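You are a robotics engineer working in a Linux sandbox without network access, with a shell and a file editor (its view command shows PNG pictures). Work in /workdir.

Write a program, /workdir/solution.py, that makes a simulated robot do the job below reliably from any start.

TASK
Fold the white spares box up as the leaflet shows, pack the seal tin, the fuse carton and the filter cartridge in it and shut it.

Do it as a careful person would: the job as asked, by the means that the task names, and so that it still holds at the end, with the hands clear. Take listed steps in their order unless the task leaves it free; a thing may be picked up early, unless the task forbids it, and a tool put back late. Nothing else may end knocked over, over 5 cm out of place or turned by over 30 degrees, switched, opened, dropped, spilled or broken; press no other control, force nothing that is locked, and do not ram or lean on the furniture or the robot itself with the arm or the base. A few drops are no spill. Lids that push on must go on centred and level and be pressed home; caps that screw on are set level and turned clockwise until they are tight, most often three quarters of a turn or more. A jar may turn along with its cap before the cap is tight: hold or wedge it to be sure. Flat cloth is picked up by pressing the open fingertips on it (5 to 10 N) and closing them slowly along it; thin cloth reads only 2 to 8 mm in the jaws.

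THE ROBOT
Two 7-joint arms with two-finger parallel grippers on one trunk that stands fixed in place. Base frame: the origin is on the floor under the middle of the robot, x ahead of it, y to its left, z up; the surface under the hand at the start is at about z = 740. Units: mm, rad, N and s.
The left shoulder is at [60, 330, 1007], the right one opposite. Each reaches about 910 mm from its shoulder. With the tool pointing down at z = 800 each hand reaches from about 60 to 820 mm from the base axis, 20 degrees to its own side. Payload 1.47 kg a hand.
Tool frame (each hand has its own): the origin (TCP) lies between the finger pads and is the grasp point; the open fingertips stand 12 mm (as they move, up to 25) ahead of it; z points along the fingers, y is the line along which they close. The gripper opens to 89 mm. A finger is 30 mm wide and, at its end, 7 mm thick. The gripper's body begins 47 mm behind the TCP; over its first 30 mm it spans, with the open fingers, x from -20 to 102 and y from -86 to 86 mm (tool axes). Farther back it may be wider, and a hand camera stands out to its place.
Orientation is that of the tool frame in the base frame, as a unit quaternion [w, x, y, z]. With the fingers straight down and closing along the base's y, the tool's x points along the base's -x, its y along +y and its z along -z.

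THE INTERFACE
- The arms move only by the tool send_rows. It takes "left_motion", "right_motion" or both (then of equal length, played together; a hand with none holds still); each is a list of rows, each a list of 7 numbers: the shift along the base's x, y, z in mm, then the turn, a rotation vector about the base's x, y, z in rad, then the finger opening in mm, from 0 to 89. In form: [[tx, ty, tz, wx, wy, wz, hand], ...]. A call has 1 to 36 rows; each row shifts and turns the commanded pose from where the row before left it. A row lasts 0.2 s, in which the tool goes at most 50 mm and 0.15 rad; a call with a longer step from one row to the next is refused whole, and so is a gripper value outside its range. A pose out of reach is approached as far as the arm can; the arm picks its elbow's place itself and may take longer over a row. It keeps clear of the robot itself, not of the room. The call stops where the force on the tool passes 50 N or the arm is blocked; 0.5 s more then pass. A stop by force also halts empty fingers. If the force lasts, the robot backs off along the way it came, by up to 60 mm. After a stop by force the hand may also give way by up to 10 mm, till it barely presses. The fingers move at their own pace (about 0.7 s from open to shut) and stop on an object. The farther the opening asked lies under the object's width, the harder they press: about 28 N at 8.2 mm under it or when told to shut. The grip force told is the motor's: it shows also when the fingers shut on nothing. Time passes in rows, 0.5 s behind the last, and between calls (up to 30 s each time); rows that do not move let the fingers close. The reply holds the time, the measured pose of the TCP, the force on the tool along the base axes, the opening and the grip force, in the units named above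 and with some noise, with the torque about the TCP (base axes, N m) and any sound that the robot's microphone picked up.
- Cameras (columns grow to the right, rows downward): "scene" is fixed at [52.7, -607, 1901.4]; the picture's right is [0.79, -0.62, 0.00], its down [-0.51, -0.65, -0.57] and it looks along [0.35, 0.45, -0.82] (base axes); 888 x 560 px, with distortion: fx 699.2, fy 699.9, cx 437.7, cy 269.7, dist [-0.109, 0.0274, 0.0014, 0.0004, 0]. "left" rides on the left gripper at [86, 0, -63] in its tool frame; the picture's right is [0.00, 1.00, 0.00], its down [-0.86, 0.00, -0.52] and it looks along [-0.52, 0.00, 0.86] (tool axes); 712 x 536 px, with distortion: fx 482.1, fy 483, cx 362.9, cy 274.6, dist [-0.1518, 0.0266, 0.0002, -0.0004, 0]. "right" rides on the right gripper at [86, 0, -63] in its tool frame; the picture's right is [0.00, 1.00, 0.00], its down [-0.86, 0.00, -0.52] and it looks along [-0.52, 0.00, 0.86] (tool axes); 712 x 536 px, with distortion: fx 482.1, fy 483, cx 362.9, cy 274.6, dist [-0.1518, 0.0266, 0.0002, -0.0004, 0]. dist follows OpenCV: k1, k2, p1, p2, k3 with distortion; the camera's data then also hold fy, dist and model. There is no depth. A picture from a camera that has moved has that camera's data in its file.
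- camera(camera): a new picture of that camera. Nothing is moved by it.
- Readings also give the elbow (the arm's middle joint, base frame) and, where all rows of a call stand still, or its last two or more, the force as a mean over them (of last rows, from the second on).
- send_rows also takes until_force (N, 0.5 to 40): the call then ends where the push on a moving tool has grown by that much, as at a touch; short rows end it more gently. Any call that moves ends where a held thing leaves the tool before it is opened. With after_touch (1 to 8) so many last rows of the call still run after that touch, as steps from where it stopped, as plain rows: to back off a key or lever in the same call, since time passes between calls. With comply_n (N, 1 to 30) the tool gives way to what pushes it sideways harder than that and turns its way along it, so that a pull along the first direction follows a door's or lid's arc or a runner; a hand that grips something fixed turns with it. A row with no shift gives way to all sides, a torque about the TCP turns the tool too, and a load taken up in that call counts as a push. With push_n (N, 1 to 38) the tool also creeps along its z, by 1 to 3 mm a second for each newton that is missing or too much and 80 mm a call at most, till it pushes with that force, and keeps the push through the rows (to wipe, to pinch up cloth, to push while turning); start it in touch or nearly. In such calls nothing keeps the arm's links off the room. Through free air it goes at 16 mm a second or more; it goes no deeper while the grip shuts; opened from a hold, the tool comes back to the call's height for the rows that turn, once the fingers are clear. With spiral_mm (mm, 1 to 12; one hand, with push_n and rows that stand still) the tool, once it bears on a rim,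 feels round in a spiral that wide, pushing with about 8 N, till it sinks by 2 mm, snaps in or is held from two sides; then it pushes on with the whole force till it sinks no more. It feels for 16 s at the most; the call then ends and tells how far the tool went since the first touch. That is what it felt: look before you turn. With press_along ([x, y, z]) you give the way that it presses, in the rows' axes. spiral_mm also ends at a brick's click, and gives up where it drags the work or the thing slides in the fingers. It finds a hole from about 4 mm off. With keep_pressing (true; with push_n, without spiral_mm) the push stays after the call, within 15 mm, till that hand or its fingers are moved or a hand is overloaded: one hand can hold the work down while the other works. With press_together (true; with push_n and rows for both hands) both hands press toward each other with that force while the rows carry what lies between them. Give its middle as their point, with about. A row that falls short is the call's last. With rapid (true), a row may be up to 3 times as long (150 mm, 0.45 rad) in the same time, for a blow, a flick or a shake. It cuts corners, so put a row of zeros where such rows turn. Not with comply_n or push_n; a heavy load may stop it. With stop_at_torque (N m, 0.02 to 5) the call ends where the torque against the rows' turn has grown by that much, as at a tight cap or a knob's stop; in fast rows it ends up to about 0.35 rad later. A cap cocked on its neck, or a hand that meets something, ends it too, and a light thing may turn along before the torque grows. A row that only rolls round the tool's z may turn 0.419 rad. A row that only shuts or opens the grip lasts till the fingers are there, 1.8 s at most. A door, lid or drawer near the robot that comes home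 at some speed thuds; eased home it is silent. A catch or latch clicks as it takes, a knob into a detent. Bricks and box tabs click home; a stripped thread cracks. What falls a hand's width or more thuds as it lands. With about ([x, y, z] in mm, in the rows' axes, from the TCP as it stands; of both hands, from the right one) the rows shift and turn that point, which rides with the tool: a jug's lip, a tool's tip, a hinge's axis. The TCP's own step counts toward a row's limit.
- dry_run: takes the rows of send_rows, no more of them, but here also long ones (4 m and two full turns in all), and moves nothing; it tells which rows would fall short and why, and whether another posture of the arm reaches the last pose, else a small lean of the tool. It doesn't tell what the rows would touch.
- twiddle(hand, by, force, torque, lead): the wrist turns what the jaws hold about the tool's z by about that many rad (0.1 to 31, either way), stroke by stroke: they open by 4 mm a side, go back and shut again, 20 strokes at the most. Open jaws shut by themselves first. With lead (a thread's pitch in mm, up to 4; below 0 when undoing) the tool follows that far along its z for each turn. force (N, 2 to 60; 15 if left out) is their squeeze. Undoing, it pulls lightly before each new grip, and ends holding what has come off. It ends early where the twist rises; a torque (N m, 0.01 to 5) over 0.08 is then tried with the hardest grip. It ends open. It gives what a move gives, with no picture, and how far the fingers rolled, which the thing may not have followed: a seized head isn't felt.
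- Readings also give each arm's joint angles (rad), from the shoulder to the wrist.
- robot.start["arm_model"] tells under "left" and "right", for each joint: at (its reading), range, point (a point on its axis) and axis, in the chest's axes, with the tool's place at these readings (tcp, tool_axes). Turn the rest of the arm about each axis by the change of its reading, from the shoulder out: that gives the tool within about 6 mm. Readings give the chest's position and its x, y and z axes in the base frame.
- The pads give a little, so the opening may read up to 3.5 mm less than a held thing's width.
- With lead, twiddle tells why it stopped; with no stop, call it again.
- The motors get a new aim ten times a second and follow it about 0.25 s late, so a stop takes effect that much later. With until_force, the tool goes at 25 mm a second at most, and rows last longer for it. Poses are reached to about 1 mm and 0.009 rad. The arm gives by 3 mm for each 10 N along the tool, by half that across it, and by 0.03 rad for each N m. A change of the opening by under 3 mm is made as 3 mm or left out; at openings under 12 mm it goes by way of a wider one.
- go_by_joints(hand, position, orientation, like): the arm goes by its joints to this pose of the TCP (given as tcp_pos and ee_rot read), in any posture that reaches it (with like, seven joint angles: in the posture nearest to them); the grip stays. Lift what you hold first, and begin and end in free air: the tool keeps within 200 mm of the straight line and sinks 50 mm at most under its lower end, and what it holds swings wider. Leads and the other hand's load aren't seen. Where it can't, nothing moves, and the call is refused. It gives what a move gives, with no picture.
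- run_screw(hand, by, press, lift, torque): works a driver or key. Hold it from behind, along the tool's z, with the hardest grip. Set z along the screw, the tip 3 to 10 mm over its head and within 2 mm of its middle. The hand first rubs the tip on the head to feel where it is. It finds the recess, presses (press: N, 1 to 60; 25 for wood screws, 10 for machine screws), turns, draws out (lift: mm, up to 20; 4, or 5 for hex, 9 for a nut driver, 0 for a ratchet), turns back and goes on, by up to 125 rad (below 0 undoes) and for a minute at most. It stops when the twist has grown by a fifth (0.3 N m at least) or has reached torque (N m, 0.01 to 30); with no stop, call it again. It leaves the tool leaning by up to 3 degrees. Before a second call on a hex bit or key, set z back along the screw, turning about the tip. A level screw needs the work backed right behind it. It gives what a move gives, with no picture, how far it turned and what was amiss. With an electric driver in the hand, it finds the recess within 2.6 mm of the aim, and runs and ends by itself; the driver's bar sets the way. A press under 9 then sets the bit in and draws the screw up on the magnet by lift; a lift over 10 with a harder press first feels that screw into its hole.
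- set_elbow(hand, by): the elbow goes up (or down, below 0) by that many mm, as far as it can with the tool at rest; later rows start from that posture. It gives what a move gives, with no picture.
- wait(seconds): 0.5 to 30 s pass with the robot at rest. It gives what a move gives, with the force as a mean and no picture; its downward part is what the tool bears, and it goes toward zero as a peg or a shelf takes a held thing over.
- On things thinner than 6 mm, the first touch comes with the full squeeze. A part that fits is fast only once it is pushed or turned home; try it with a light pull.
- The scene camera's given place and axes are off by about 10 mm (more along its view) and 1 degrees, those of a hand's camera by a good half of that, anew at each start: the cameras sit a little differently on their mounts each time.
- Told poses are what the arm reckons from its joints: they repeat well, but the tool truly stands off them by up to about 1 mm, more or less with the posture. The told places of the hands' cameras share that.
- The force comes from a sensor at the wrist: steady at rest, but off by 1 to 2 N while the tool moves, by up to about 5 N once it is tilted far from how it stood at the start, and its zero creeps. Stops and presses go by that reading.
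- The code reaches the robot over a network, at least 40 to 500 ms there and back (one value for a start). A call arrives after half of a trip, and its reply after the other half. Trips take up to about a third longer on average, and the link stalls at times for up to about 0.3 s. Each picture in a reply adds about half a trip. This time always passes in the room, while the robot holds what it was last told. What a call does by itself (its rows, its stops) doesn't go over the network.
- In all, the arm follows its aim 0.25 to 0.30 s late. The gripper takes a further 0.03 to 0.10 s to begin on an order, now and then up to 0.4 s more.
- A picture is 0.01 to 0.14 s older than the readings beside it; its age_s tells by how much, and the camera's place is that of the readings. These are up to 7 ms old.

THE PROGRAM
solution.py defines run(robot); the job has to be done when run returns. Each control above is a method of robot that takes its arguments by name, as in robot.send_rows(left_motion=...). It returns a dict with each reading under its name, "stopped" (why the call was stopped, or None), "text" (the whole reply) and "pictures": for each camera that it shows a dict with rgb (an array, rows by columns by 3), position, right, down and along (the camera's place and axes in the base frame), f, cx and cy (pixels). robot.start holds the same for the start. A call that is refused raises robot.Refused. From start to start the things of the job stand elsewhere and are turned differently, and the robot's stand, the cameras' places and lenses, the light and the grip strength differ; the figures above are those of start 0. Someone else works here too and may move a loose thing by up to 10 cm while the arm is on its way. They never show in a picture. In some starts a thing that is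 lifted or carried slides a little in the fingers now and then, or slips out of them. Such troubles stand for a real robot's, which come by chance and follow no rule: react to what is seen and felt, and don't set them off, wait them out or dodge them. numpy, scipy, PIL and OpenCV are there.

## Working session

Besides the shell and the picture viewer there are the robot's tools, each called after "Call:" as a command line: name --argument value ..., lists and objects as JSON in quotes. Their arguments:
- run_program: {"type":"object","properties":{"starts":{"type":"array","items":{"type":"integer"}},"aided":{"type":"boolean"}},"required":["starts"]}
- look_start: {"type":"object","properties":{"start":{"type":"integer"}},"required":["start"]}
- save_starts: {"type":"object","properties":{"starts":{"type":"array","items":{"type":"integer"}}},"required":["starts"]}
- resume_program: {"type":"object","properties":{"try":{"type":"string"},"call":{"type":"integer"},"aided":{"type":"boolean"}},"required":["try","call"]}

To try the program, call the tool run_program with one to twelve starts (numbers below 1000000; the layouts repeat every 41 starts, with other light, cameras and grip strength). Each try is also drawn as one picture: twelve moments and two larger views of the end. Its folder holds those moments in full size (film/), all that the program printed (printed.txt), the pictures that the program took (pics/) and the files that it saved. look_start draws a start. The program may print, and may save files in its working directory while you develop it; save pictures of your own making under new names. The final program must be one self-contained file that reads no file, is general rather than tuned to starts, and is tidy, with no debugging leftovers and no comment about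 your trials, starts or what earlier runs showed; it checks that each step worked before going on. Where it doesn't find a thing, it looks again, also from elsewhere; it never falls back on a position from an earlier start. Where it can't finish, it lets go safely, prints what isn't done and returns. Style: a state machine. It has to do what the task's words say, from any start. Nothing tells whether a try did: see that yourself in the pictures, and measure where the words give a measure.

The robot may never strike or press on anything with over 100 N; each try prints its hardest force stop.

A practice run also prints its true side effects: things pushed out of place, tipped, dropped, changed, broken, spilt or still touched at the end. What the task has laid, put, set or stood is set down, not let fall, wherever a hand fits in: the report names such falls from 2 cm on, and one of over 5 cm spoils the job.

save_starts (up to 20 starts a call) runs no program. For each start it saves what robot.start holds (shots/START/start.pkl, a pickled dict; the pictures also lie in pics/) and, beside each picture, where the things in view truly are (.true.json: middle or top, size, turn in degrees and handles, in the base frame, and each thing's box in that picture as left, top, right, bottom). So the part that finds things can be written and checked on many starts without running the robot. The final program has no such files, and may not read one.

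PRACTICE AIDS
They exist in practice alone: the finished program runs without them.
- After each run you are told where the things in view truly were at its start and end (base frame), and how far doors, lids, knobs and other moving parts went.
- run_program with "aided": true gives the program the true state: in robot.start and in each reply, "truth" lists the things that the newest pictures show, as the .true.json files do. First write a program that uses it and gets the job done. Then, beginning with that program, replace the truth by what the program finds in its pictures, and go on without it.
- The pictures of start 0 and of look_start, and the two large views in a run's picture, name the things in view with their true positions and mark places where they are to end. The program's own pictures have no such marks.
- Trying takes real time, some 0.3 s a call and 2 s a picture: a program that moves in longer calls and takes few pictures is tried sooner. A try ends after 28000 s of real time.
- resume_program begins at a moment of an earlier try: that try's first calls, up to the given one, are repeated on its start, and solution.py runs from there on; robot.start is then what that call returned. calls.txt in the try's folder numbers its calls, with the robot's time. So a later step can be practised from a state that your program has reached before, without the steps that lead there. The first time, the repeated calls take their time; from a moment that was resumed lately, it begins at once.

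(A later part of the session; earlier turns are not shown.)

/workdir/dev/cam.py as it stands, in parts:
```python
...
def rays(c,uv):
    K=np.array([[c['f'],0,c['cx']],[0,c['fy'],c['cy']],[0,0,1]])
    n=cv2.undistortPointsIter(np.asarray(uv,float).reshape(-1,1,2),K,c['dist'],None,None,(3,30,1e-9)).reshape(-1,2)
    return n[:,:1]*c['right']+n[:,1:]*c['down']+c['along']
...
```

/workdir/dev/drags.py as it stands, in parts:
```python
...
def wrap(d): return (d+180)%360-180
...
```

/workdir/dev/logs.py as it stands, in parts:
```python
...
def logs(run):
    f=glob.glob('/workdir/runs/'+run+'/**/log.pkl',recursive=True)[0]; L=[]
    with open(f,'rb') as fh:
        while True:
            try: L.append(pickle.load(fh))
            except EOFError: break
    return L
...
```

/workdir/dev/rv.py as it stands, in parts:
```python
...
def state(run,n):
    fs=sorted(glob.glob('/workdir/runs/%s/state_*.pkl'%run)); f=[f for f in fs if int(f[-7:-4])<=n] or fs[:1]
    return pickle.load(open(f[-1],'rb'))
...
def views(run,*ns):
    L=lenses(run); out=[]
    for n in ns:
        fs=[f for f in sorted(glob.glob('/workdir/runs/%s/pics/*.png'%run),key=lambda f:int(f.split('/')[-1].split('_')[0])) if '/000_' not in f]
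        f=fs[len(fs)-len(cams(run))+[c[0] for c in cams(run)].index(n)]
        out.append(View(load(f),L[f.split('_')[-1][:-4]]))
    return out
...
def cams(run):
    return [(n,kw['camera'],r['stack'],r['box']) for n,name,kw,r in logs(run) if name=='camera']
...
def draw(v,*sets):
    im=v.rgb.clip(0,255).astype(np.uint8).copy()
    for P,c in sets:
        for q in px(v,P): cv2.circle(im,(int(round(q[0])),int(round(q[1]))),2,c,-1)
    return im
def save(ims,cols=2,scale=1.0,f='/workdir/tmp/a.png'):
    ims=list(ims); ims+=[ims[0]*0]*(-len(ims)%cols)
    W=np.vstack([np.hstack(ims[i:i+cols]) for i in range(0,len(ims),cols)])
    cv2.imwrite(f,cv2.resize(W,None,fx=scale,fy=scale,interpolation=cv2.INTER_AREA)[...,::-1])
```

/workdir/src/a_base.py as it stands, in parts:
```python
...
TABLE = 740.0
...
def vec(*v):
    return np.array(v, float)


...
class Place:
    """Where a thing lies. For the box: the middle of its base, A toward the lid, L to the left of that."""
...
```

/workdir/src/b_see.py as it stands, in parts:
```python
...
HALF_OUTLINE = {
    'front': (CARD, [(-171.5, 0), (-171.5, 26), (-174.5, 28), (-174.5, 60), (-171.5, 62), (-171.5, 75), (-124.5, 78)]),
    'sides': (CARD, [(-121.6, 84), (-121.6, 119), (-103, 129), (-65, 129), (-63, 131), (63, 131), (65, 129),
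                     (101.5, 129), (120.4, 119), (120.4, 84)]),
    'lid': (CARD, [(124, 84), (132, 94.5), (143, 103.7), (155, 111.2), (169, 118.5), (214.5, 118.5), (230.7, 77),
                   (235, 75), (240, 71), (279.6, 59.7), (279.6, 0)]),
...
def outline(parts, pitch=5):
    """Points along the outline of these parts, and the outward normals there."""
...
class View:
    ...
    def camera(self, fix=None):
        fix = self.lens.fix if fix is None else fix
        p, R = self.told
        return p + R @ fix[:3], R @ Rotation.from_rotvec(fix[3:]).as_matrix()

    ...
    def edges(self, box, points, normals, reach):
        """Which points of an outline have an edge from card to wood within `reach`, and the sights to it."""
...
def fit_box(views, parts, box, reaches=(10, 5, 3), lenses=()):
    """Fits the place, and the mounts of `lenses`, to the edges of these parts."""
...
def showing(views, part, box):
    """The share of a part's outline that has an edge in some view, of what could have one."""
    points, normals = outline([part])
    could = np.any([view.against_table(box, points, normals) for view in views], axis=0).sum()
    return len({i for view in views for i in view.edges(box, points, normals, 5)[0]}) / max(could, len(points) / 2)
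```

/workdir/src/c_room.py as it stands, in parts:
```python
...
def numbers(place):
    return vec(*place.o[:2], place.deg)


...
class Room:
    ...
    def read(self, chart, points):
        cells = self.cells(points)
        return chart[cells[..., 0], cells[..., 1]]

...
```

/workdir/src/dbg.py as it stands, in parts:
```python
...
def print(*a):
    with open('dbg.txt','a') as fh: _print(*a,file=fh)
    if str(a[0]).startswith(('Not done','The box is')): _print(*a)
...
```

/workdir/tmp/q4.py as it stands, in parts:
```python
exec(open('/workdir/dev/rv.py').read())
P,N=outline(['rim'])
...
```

Call:
resume_program --try "102_start829" --call 325 --aided true

```text
start 829: the program ran to its end; ended at 657 s after 31 calls; force stops 0; side effects: none; picture: runs/103_start829/film.png
truly, at the start (base frame, mm): white spares box middle [577.0, -41.0, 741.0], turned -44.0 degrees; seal tin middle [455.0, -256.0, 750.0], turned -28.0 degrees; white spares box inside top [578.0, -40.0, 743.0], turned -44.0 degrees; fuse carton middle [724.0, -211.0, 750.0], turned -118.0 degrees; filter cartridge middle [690.0, -294.0, 750.0], turned 34.0 degrees; white spares box right front ear middle [589.0, -182.0, 741.0], turned to -0.0 degrees (shut 90.0, open 0.0); white spares box inner wall middle [472.0, -148.0, 741.0], turned to -0.0 degrees (shut 90.0, open 0.0); white spares box wall top middle [492.0, -128.0, 741.0], turned to -0.0 degrees (shut 90.0, open 0.0); white spares box front wall middle [512.0, -107.0, 741.0], turned to -0.0 degrees (shut 90.0, open 0.0); white spares box left side middle [500.0, 34.0, 741.0], turned to -0.0 degrees (shut 90.0, open 0.0); white spares box left front ear middle [436.0, -32.0, 741.0], turned to -0.0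 degrees (shut 90.0, open 0.0); white spares box right side middle [653.0, -116.0, 741.0], turned to -0.0 degrees (shut 90.0, open 0.0); white spares box left back ear middle [565.0, 99.0, 741.0], turned to 0.0 degrees (shut 90.0, open 0.0); worn seal middle [522.0, 288.0, 745.0], turned 90.0 degrees; box leaflet middle [880.0, -343.0, 873.0], turned -90.0 degrees; white spares box left lid wing middle [636.0, 156.0, 741.0], turned to 0.0 degrees (shut 90.0, open 0.0)
truly, at the end (base frame, mm): white spares box middle [507.0, -60.0, 741.0], turned 1.0 degrees; seal tin middle [475.0, -74.0, 753.0], turned 63.0 degrees; white spares box inside top [507.0, -58.0, 743.0], turned 1.0 degrees; filter cartridge middle [544.0, -76.0, 753.0], turned -155.0 degrees; white spares box wall top middle [508.0, -123.0, 793.0], turned to 87.1 degrees (shut 90.0, open 0.0); white spares box lid flap middle [508.0, -115.0, 772.0], turned to 86.9 degrees (shut 90.0, open 0.0); white spares box front wall middle [508.0, -127.0, 767.0], turned to 89.5 degrees (shut 90.0, open 0.0); white spares box inner wall middle [508.0, -120.0, 768.0], turned to 92.4 degrees (shut 90.0, open 0.0); white spares box lid middle [507.0, -53.0, 792.0], turned to 92.4 degrees (shut 90.0, open 0.0); white spares box back wall middle [507.0, 8.0, 767.0], turned to 87.5 degrees (shut 90.0, open 0.0); white spares box left front ear middle [455.0, -124.0, 767.0], turned to 89.6 degrees (shut 90.0, open 0.0); white spares box right front ear middle [560.0, -123.0, 767.0], turned to 89.6 degrees (shut 90.0, open 0.0); white spares box left back ear middle [454.0, 3.0, 767.0], turned to 89.4 degrees (shut 90.0, open 0.0); white spares box right back ear middle [560.0, 4.0, 767.0], turned to 89.4 degrees (shut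 90.0, open 0.0); white spares box left lid wing middle [433.0, -56.0, 774.0], turned to 97.0 degrees (shut 90.0, open 0.0); white spares box right lid wing middle [582.0, -55.0, 774.0], turned to 97.5 degrees (shut 90.0, open 0.0)
truly, parts that move: white spares box right front ear turns from 90 (shut) to 0 (open) degrees: -0 at the start, -21.9 to 154.2 on the way, 89.6 at the end; white spares box inner wall turns from 90 (shut) to 0 (open) degrees: -0 at the start, -0.1 to 110 on the way, 92.4 at the end; white spares box wall top turns from 90 (shut) to 0 (open) degrees: -0 at the start, -0 to 98.1 on the way, 87.1 at the end; white spares box front wall turns from 90 (shut) to 0 (open) degrees: -0 at the start, -0.1 to 90.5 on the way, 89.5 at the end; white spares box left side turns from 90 (shut) to 0 (open) degrees: -0 at the start, -0.1 to 145.3 on the way, 89.1 at the end; white spares box left front ear turns from 90 (shut) to 0 (open) degrees: -0 at the start, -22.8 to 154.3 on the way, 89.6 at the end; white spares box right side turns from 90 (shut) to 0 (open) degrees: -0 at the start, -0 to 145.1 on the way, 89.4 at the end; white spares box left back ear turns from 90 (shut) to 0 (open) degrees: 0 at the start, -22.7 to 164.5 on the way, 89.4 at the end
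```

```bash
cd /workdir; cat runs/103_start829/printed.txt | cut -c1-200; cat runs/103_start829/dbg.txt | cut -c1-200
```

```text
#6 go L=9.2 |l 106.4,-0.4,143.7 f=0,-0,0 w0.0 |r -72.8,0.2,52.0 f=-3,3,23 w41.3 box -2.9,-1.8,-0.7 tilt 2 
#7 go BW=48.0 L=3.9 |l 127.8,-0.2,11.0 f=1,0,-0 w0.0 |r -72.4,0.0,51.4 f=-3,2,23 w41.6 box -1.9,-1.8,-0.7 tilt 0 
#8 go BW=82.6 L=1.0 |l 71.9,-0.0,35.1 f=2,0,-0 w0.0 |r -73.9,-0.3,51.0 f=-4,2,23 w41.6 box -1.9,-1.8,-0.7 tilt 3 
#9 go BW=79.3 L=2.0 |l 76.6,-0.4,56.8 f=2,0,-1 w0.0 |r -74.6,-0.5,51.1 f=-5,2,23 w41.6 box -1.9,-2.8,-0.7 tilt 3 
#10 go BW=78.0 L=4.0 |l 84.6,-0.6,90.5 f=1,-0,0 w0.0 |r -72.9,-0.5,51.3 f=-3,2,22 w41.3 box -1.9,-2.8,-0.7 tilt 1 
#11 go BW=78.0 L=5.6 |l 93.3,-1.2,134.0 f=1,0,-0 w0.0 |r -72.9,-0.7,51.2 f=-3,3,26 w41.6 box -1.9,-2.8,-0.7 tilt 1 
#12 go BW=90.4 L=7.0 |l 56.4,-0.4,133.8 f=1,1,0 w0.0 |r -72.6,-0.8,51.1 f=-2,3,25 w41.6 box -1.9,-2.8,-0.7 tilt 1 
#13 go BW=90.5 L=17.8 |l 42.2,-0.8,126.6 f=2,-0,2 w0.0 |r -72.4,-0.9,51.2 f=-2,2,25 w41.6 box -1.9,-2.8,-0.7 tilt 0 
#14 go BW=90.5 L=28.0 |l 31.8,-1.2,117.3 f=1,-0,2 w0.0 |r -72.3,-0.9,50.9 f=-2,2,25 w41.6 box -1.9,-2.8,-0.7 tilt 0 
#15 go BW=90.5 L=40.5 |l 21.7,-0.6,104.6 f=1,0,2 w0.0 |r -72.4,-0.9,50.9 f=-2,3,25 w41.6 box -1.9,-2.8,-0.7 tilt 0 
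#16 go BW=90.5 L=55.9 |l 13.7,-0.7,87.6 f=-0,-0,2 w0.0 |r -72.4,-0.9,50.9 f=-2,2,25 w41.6 box -1.9,-2.8,-0.7 tilt 0 
#17 go BW=90.5 L=55.8 |l 44.3,-0.9,66.2 f=0,-0,2 w70.1 |r -72.5,-0.9,50.8 f=-2,2,24 w41.6 box -1.9,-2.8,-0.7 tilt 0 
#18 release BW=90.5 L=56.0 |l 44.6,-1.1,65.7 f=1,0,2 w70.1 |r -82.6,1.9,53.6 f=-1,0,-0 w39.7 box -1.9,-2.8,-0.7 tilt 0 
#19 release BW=90.5 L=55.3 |l 44.9,-1.1,66.2 f=1,0,2 w70.1 |r -82.7,-5.5,75.4 f=-1,0,0 w39.7 box -1.9,-2.8,-0.7 tilt 0 
#20 go BW=90.5 L=55.4 |l 44.8,-1.1,66.1 f=0,-0,2 w70.1 |r -127.6,-1.0,111.9 f=-1,1,-0 w39.7 box -1.9,-2.8,-0.7 tilt 0 
#21 go BW=90.5 L=63.2 |l 39.0,-1.4,59.0 f=1,0,2 w70.1 |r -127.3,-1.0,111.6 f=-1,1,0 w39.7 box -3.9,-2.8,-0.7 tilt 0 
#22 go BW=85.1 L=71.7 |l 40.2,-1.5,58.2 f=4,1,1 w70.4 |r -64.1,-1.1,77.0 f=-5,0,1 w39.7 box -0.9,-3.8,-0.7 tilt 0 
#23 tuck_in BW=86.3 L=80.3 |l 40.0,-2.5,47.1 f=4,1,5 w71.2 |r -66.5,-0.9,56.2 f=-4,-0,0 w39.7 box 0.1,-3.8,-0.7 tilt 0 
#24 go BW=86.4 L=80.4 |l 37.8,-2.3,46.3 f=1,-0,4 w70.7 |r -95.2,-0.3,97.3 f=-1,1,-0 w39.7 box -1.9,-3.8,-0.7 tilt 0 
#25 go BW=87.2 L=87.9 |l 37.0,-1.8,37.6 f=-0,-1,2 w70.4 |r -95.1,-0.4,97.0 f=-0,1,-0 w39.7 box -1.9,-3.8,-0.7 tilt 0 
#26 go BW=87.2 L=88.9 |l 38.7,0.2,36.9 f=-1,-1,2 w70.4 |r -95.1,-0.3,97.1 f=-1,1,-0 w39.7 box -1.9,-2.8,0.3 tilt 0 
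#27 go BW=87.3 L=89.6 |l 38.8,0.3,35.9 f=0,1,2 w70.1 |r -57.8,-0.0,71.6 f=-0,1,-0 w39.7 box -1.9,-2.8,0.3 tilt 0 
#28 press_lid BW=87.5 L=92.5 |l 38.5,0.3,35.8 f=0,0,-0 w69.6 |r -56.5,-1.1,54.5 f=-2,4,11 w40.3 box -1.9,-2.8,0.3 tilt 0 
#29 go BW=87.5 L=92.5 |l 68.7,0.3,65.0 f=0,0,0 w69.6 |r -56.4,-1.2,54.4 f=-1,4,11 w40.3 box -1.9,-2.8,0.3 tilt 0 
#30 go BW=87.5 L=92.4 |l 68.5,0.4,65.1 f=0,0,0 w69.6 |r -57.6,0.4,57.8 f=-0,1,-0 w39.7 box -1.9,-2.8,0.3 tilt 0 
#31 press_lid BW=87.5 L=92.4 |l 109.2,0.1,195.1 f=0,0,-0 w69.6 |r -97.6,0.3,187.6 f=-0,0,-0 w39.7 box -1.9,-2.8,0.3 tilt 0 
True
```

```bash
cd /workdir; cat runs/102_start842/dbg.txt | cut -c1-190 | head -40; cat dev/rv.py; cat src/dbg.py
```

```text
survey #13 t35 err -2,-2,0.1 @522,235,14
plan #13 t35  
drag #26 t64  RBE=1 @468,221,2
inspect_tray #31 t71 err 1,-1,0.1 
plan #31 t71  
drag #44 t98  @455,220,0
inspect_tray #49 t104 err 0,-1,0.2 
plan #49 t104  
raise_sides #82 t184  LBE=-10 LFE=-10 LS=79 RBE=-9 RFE=-9 RS=78 @457,221,0
inspect_tray #89 t196 err 0,-3,1.2 @456,220,0
plan #89 t196  
   STOP #99 stopped in row 5 (left hand): the force on the tool passed its limit at 50 N (the readings ['fold_ears', 'fold_ear']
fold_ears #99 t221  LFE=118 LS=75 @495,212,-24
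Trouble in fold_ears: the arm was stopped stopped in row 5 (left hand): the force on the tool passed its limit at 50 N (the readings are from after the stop); the commanded pose is now the m
inspect_tray #110 t246 err 1,0,0.3 LFE=63 LS=67 @496,212,-24
Trouble in inspect_tray: the box is not where it was left
inspect_tray #120 t267 err 1,-0,0.3 
plan #120 t267  
drag #131 t293  LFE=62 RS=77 @468,229,-22
inspect_tray #136 t301 err 1,-1,0.9 
plan #136 t301  
drag #146 t325  @452,226,-17
inspect_tray #151 t331 err 2,-1,0.6 
plan #151 t331  
drag #161 t356  @451,224,-14
inspect_tray #166 t362 err 1,-3,0.0 
plan #166 t362  
make_room #176 t388  
inspect_tray #181 t394 err 2,-1,0.6 
plan #181 t394  
fold_ears #210 t468  LBE=85 LS=80 RBE=86 RFE=84 RS=79 @452,224,-14
inspect_tray #217 t479 err 2,-1,0.4 @451,224,-14
plan #217 t479  
raise_front #241 t537  FW=42 IW=7 LFE=63 LS=65 RS=78 WT=35 @452,223,-14
inspect_tray #247 t547 err 1,-1,0.3 FW=41 LFE=62 @451,224,-14
plan #247 t547  
roll_front #248 t554  
Trouble in roll_front: it found no way there; nothing moved
inspect_tray #258 t575 err 1,-1,0.2 
plan #258 t575  
# helpers to replay a run's pictures
import sys,pickle; sys.path.insert(0,'/workdir/dev')
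from data import *
exec(''.join(open(f).read() for f in sorted(glob.glob('/workdir/src/[a-f]_*.py'))))
def state(run,n):
    fs=sorted(glob.glob('/workdir/runs/%s/state_*.pkl'%run)); f=[f for f in fs if int(f[-7:-4])<=n] or fs[:1]
    return pickle.load(open(f[-1],'rb'))
def lenses(run,n=999):
    L={h:Lens() for h in HANDS}
    for h,(fix,gain) in state(run,n)['lens'].items(): L[h].fix,L[h].gain=fix,gain
    return L
def views(run,*ns):
    L=lenses(run); out=[]
    for n in ns:
        fs=[f for f in sorted(glob.glob('/workdir/runs/%s/pics/*.png'%run),key=lambda f:int(f.split('/')[-1].split('_')[0])) if '/000_' not in f]
        f=fs[len(fs)-len(cams(run))+[c[0] for c in cams(run)].index(n)]
        out.append(View(load(f),L[f.split('_')[-1][:-4]]))
    return out
from functools import lru_cache
@lru_cache
def cams(run):
    return [(n,kw['camera'],r['stack'],r['box']) for n,name,kw,r in logs(run) if name=='camera']
def px(v,P):
    x,y,_=np.moveaxis(v.sights(P),-1,0); k1,k2,p1,p2,k3=v.dist; r2=x*x+y*y; rad=1+r2*(k1+r2*k2)
    return np.stack([v.focal[0]*x*rad+v.centre[0],v.focal[1]*y*rad+v.centre[1]],-1)[r2<1.7]
def draw(v,*sets):
    im=v.rgb.clip(0,255).astype(np.uint8).copy()
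    for P,c in sets:
        for q in px(v,P): cv2.circle(im,(int(round(q[0])),int(round(q[1]))),2,c,-1)
    return im
def save(ims,cols=2,scale=1.0,f='/workdir/tmp/a.png'):
    ims=list(ims); ims+=[ims[0]*0]*(-len(ims)%cols)
    W=np.vstack([np.hstack(ims[i:i+cols]) for i in range(0,len(ims),cols)])
    cv2.imwrite(f,cv2.resize(W,None,fx=scale,fy=scale,interpolation=cv2.INTER_AREA)[...,::-1])


# ---- development aids
import pickle, sys, traceback
_print=print
def print(*a):
    with open('dbg.txt','a') as fh: _print(*a,file=fh)
    if str(a[0]).startswith(('Not done','The box is')): _print(*a)
_calls=[0]; _prev=[]; TRUTH={}
def spy(robot):
    class S:
        start=robot.start; Refused=robot.Refused
        def __getattr__(s,n):
            f=getattr(robot,n)
            def g(**kw):
                r=f(**kw); _calls[0]+=1
                st=[fr.name for fr in traceback.extract_stack()[:-1] if fr.filename.endswith('solution.py') and fr.name not in('run','send','follow','go','w','<lambda>','<listcomp>','note')]
                d={k:v for k,v in r.items() if k not in('pictures','text')}; d['stack']=st; d['box']=numbers(JOB.box) if JOB.box else None
                with open('log.pkl','ab') as fh: pickle.dump((_calls[0],n,kw,d),fh)
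                for t in r.get('truth',[]): TRUTH[t['name']]=t
                if r.get('heard'): print('   heard #%d'%_calls[0],r['heard'],st[-2:])
                why=r.get('stopped')
                if why and 'as much as was asked' not in why and 'left the tool' not in why: print('   STOP #%d'%_calls[0],why[:90],st[-3:])
                return r
            return g
    return S()
def ang(T):
    s=['%s=%.0f'%(''.join(w[0] for w in n.split()[3:]).upper() if len(n.split())>4 else n.split()[3],t['now']) for n,t in sorted(T.items()) if 'now' in t and abs(t['now'])>=1 and n.startswith('white')]
    b=T.get('white spares box')
    if b: s+=['@%.0f,%.0f,%.0f'%(*b['centre'][:2],wrap(b['yaw']+90))]+(['TILT%s'%b['tilt']] if b['tilt'] else [])
    return s
def _wrap(name):
    f=getattr(Job,name)
    def w(self):
        try: nxt=f(self)
        except Trouble: nxt='!'; raise
        finally:
            a=ang(TRUTH); e=''
            b=TRUTH.get('white spares box')
            if b and self.box and name.startswith(('inspect','survey')): e='err %.0f,%.0f,%.1f'%(*(self.box.o[:2]-b['centre'][:2]),wrap(self.box.deg-b['yaw']-90))
            print('%s #%d t%.0f %s'%(name,_calls[0],self.arms.read['time_s'],e),' '.join(x for x in a if x not in _prev)); _prev[:]=a
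            with open('state_%03d.pkl'%_calls[0],'wb') as fh: pickle.dump(dict(lens={h:(l.fix,l.gain) for h,l in self.lenses.items()},box=self.box and numbers(self.box),spares={n:numbers(p) for n,p in self.spares.items()},undone=self.undone,fallen=self.fallen,folded=self.folded,floor=self.arms.floor,heard=self.arms.heard),fh)
            if name=='survey' and self.room:
                with open('room.pkl','wb') as fh: pickle.dump((np.packbits(self.room.open),self.room.edge,{n:numbers(p) for n,p in self.spares.items()}),fh)
        return nxt
    setattr(Job,name,w)
for _n in Job.STATES: _wrap(_n)
def run(robot):
    global JOB
    JOB=Job(spy(robot)); JOB.run()
```

```bash
cd /workdir; cat > tmp/v.py <<'EOF'
exec(open('/workdir/dev/rv.py').read())
run='102_start842'
print([(c[0],c[1],c[2][-3:]) for c in cams(run) if 80<c[0]<100])
vs=views(run,88,89)
S=state(run,89); box=Place(*S['box']); print(S['box'])
ims=[]
for v in vs:
    sets=[]
    for part,c in (('lid',(255,0,0)),('front',(0,0,255)),('rim',(0,200,0)),('sides',(200,0,200))):
        p,n=outline([part]); f,s=v.edges(box,p,n,3)
        P,R=v.camera(); rays=s@R.T; hits=P+rays*(TABLE+p[f,2:]-P[2])/rays[:,2:]
        sets.append((hits,c)); 
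    ims.append(draw(v,*sets))
print({p:round(showing(vs,p,box),2) for p in HALF_OUTLINE})
for parts in (['lid'],['lid','front'],['lid','front','rim']):
    print(parts,numbers(fit_box(vs,parts,Place(456,220,0),(4,3))))
save(ims)
EOF
python tmp/v.py
```

```text
[(88, 'left', ['locate', 'look', 'view']), (89, 'right', ['locate', 'look', 'view']), (91, 'left', ['confirm', '<genexpr>', 'view']), (92, 'right', ['confirm', '<genexpr>', 'view'])]
[456.27640279 216.61903235   1.22509379]
{'front': np.float64(0.21), 'sides': np.float64(0.22), 'lid': np.float64(1.0), 'rim': np.float64(0.0)}
['lid'] [456.18728778 216.91075544   1.12140358]
['lid', 'front'] [4.56686017e+02 2.19759049e+02 4.32593927e-01]
['lid', 'front', 'rim'] [4.56686017e+02 2.19759049e+02 4.32593927e-01]
```

View /workdir/tmp/a.png

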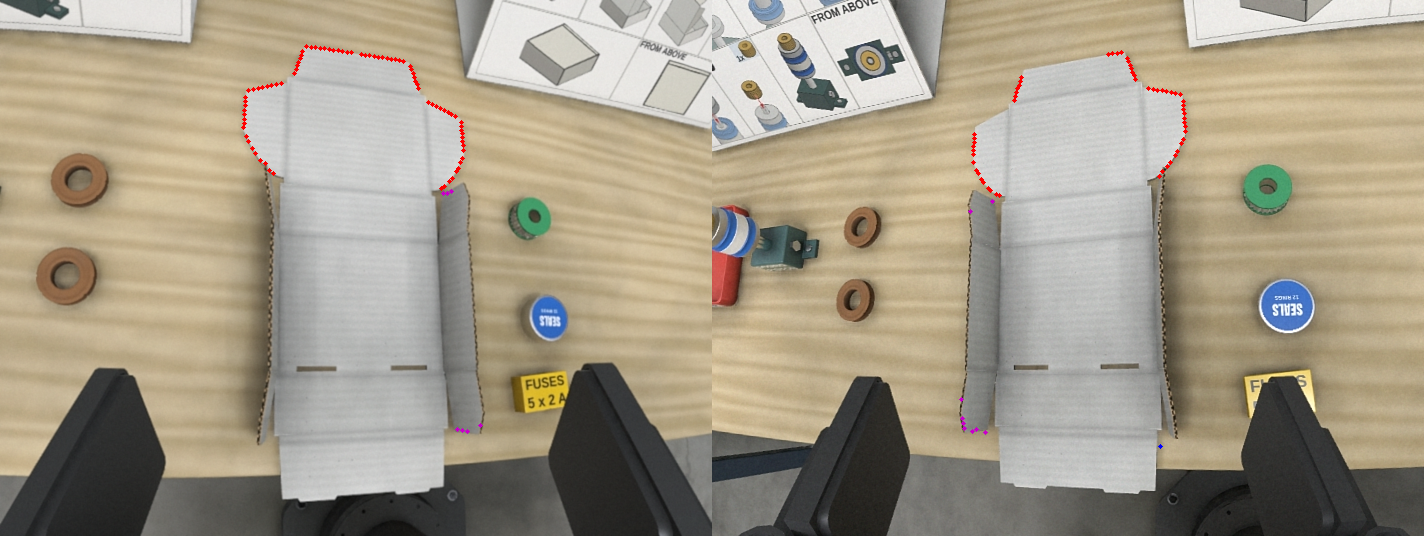

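```bash
cd /workdir; cat > tmp/v.py <<'EOF'
exec(open('/workdir/dev/rv.py').read())
from multiprocessing import Pool
def job(run):
    out=[]
    L={n:(name,kw,r) for n,name,kw,r in logs(run)}
    cs=[c for c in cams(run) if 'inspect_tray' in c[2] and c[1]=='right']
    for c in cs:
        n=c[0]; r=L[n][2]; T={t['name']:t for t in r.get('truth',[])}
        T.update({t['name']:t for t in L[n-1][2].get('truth',[])})
        if 'white spares box' not in T: continue
        S=state(run,n)
        if 'inner wall' in S['folded']: continue
        b=T['white spares box']; tr=vec(*b['centre'][:2],wrap(b['yaw']+90))
        vs=views(run,n-1,n); box=Place(*S['box'])
        sh={p:showing(vs,p,box) for p in('front','sides')}
        if sh['front']>0.6: continue
        parts=['lid']+['sides']*int(sh['sides']>0.6)
        e0=numbers(fit_box(vs,parts,box,(4,3)))-tr; e1=numbers(fit_box(vs,parts+['front'],box,(4,3)))-tr
        out.append('%s #%d front %.2f %s  %s -> %s'%(run,n,sh['front'],len(parts),np.round(e0,1),np.round(e1,1)))
    return out
runs=[f.split('/')[-1] for p in('091','094','101','102') for f in sorted(glob.glob('/workdir/runs/%s_*'%p))]
with Pool(4) as P:
    for o in P.imap(job,runs):
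        for l in o: print(l)
EOF
nproc; timeout 550 python tmp/v.py
```

```text
2
091_start208 #119 front 0.34 2  [-0.4  0.6  0.5] -> [-0.4  0.6  0.5]
091_start208 #136 front 0.26 2  [-0.2  0.3  0.1] -> [-0.2  0.3  0.1]
091_start208 #153 front 0.18 2  [-0.1  0.   0.2] -> [-0.1  0.   0.2]
091_start208 #191 front 0.21 1  [0.6 0.5 0.5] -> [0.6 0.7 0.4]
091_start208 #231 front 0.21 1  [0.7 0.7 0.5] -> [0.7 0.8 0.5]
091_start296 #51 front 0.26 2  [ 0.4 -2.4  0.3] -> [ 0.4 -2.5  0.3]
091_start296 #70 front 0.21 2  [ 0.5 -2.8  0.1] -> [ 0.5 -2.8  0.1]
091_start296 #112 front 0.16 1  [ 0.8 -1.  -0.3] -> [ 0.8 -1.  -0.3]
091_start296 #151 front 0.16 1  [ 0.3 -1.2  0.1] -> [ 0.2 -0.8 -0. ]
091_start339 #39 front 0.00 2  [0.2 0.5 0.2] -> [0.2 0.5 0.2]
091_start339 #57 front 0.03 2  [ 0.6  0.9 -0.2] -> [ 0.6  0.9 -0.2]
091_start339 #74 front 0.11 2  [ 0.6  1.1 -0.6] -> [ 0.6  1.2 -0.7]
091_start339 #114 front 0.11 1  [ 0.8  0.7 -0.7] -> [ 0.8  0.7 -0.7]
091_start339 #153 front 0.11 1  [ 0.2  0.5 -0.6] -> [ 0.2  0.6 -0.6]
091_start473 #76 front 0.39 2  [0.2 0.2 0.1] -> [0.2 0.2 0.1]
091_start473 #93 front 0.26 2  [ 0.8  0.8 -0.3] -> [ 0.8  0.8 -0.3]
091_start473 #132 front 0.26 1  [0.2 0.3 0.1] -> [0.2 0.8 0. ]
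091_start473 #171 front 0.26 1  [0.9 0.2 0.2] -> [0.9 0.4 0.1]
091_start505 #39 front 0.21 2  [-0.4 -0.5  0.2] -> [-0.4 -0.4  0.2]
094_start208 #125 front 0.37 2  [0.2 0.6 0.2] -> [0.2 0.6 0.1]
094_start208 #144 front 0.29 2  [-0.4  0.5  0.5] -> [-0.4  0.5  0.5]
094_start208 #162 front 0.24 2  [-0.2  0.3 -0.3] -> [-0.2  0.3 -0.3]
094_start208 #202 front 0.26 1  [-0.1 -0.4  0. ] -> [ 0.  -0.1 -0.1]
094_start208 #242 front 0.26 1  [-0.1 -0.2 -0.1] -> [-0.1 -0.  -0.1]
094_start339 #34 front 0.05 2  [ 0.2  0.5 -0.3] -> [ 0.1  0.5 -0.3]
094_start339 #51 front 0.11 2  [ 0.1  0.7 -0.6] -> [ 0.1  0.8 -0.7]
094_start339 #90 front 0.11 1  [-0.1  0.7 -0.6] -> [-0.1  0.6 -0.6]
094_start339 #130 front 0.13 1  [-0.   0.6 -0.7] -> [-0.   0.5 -0.7]
094_start505 #38 front 0.13 2  [ 0.5 -0.7  0.5] -> [ 0.5 -0.7  0.5]
094_start602 #30 front 0.37 2  [1.5 0.7 0.2] -> [1.5 0.6 0.2]
094_start602 #48 front 0.26 2  [ 1.   1.6 -0.4] -> [ 1.   1.7 -0.5]
094_start602 #88 front 0.26 1  [ 1.  -0.4  0.2] -> [1.1 0.1 0. ]
094_start602 #129 front 0.26 1  [2.  0.3 0.1] -> [ 2.1  0.9 -0.1]
094_start788 #53 front 0.26 2  [ 0.2 -0.1 -0.2] -> [ 0.2 -0.1 -0.2]
094_start788 #71 front 0.24 2  [ 0.5 -0.1 -0.2] -> [ 0.5 -0.  -0.2]
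094_start788 #111 front 0.24 1  [ 0.6 -0.8 -0.1] -> [ 0.6 -0.4 -0.2]
094_start788 #152 front 0.24 1  [ 1.1 -0.8 -0.2] -> [ 1.1 -0.5 -0.3]
101_start339 #34 front 0.03 2  [ 0.1  0.5 -0.5] -> [ 0.1  0.5 -0.5]
101_start339 #52 front 0.11 2  [-0.9  0.3 -0.2] -> [-0.9  0.4 -0.2]
101_start339 #92 front 0.13 1  [ 0.2  0.7 -0.2] -> [ 0.3  0.6 -0.2]
101_start339 #131 front 0.13 1  [ 0.3  0.9 -0.1] -> [ 0.3  0.9 -0.1]
101_start821 #36 front 0.32 2  [ 0.  -0.9  0.1] -> [ 0.  -0.9  0.1]
101_start823 #98 front 0.08 2  [-0.5  0.7 -0.1] -> [-0.5  0.8 -0.1]
101_start823 #116 front 0.18 2  [-0.1  0.9  0.1] -> [-0.1  0.9  0.1]
101_start823 #134 front 0.24 2  [-0.5  1.3  0.7] -> [-0.5  1.3  0.7]
101_start823 #172 front 0.24 1  [-0.4  1.2  0.1] -> [-0.3  1.7 -0. ]
101_start823 #211 front 0.24 1  [-0.9  1.2  0.1] -> [-0.8  1.4  0. ]
101_start826 #37 front 0.34 2  [ 1.7 -0.7 -0. ] -> [ 1.7 -0.9  0. ]
102_start829 #60 front 0.29 2  [-0.6  1.   0.1] -> [-0.6  1.   0.1]
102_start829 #79 front 0.24 2  [-0.4  1.  -0. ] -> [-0.4  1.  -0. ]
102_start829 #118 front 0.24 1  [0.3 1.2 0.1] -> [0.3 1.1 0.2]
102_start829 #159 front 0.24 1  [0.6 0.8 0. ] -> [0.6 0.5 0.1]
102_start834 #30 front 0.13 2  [-1.3 -0.2  0.2] -> [-1.3 -0.2  0.2]
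102_start834 #70 front 0.18 1  [-0.4  0.   0.2] -> [-0.4 -0.2  0.2]
102_start834 #110 front 0.18 1  [-0.  -0.4  0.2] -> [ 0.  -0.6  0.2]
102_start839 #29 front 0.18 2  [-1.   0.3  0.5] -> [-1.   0.3  0.5]
102_start839 #69 front 0.24 1  [-0.5 -0.3 -0.2] -> [-0.4 -0.  -0.3]
102_start839 #109 front 0.24 1  [-0.4  0.1 -0.2] -> [-0.4  0.3 -0.3]
102_start841 #36 front 0.13 2  [-0.2 -0.6 -0. ] -> [-0.2 -0.6 -0. ]
102_start841 #58 front 0.24 2  [ 0.5 -0.7  0.4] -> [ 0.5 -0.7  0.4]
102_start842 #31 front 0.39 2  [ 0.7 -1.   0.1] -> [ 0.7 -0.9  0.1]
102_start842 #49 front 0.24 2  [ 0.2 -0.8  0.2] -> [ 0.2 -0.7  0.2]
102_start842 #89 front 0.21 1  [ 0.3 -3.4  1.2] -> [ 0.1 -0.9  0.6]
102_start842 #151 front 0.29 1  [ 1.8 -0.9  0.6] -> [ 1.9 -0.6  0.5]
102_start842 #166 front 0.24 1  [ 0.5 -3.1  0.3] -> [ 1.1 -1.8 -0. ]
102_start842 #181 front 0.24 1  [ 1.7 -1.3  0.5] -> [ 1.9 -0.9  0.4]
102_start842 #217 front 0.24 1  [ 2.1 -1.2  0.4] -> [ 2.3 -0.7  0.3]
102_start843 #30 front 0.37 2  [-0.2 -0.3 -0.2] -> [-0.2 -0.3 -0.2]
102_start843 #48 front 0.16 2  [0.4 0.2 0. ] -> [0.4 0.2 0. ]
102_start843 #88 front 0.16 1  [ 0.4 -0.6  0.6] -> [0.5 0.3 0.4]
102_start843 #128 front 0.16 1  [0.6 0.1 0.6] -> [0.6 0.5 0.5]
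```

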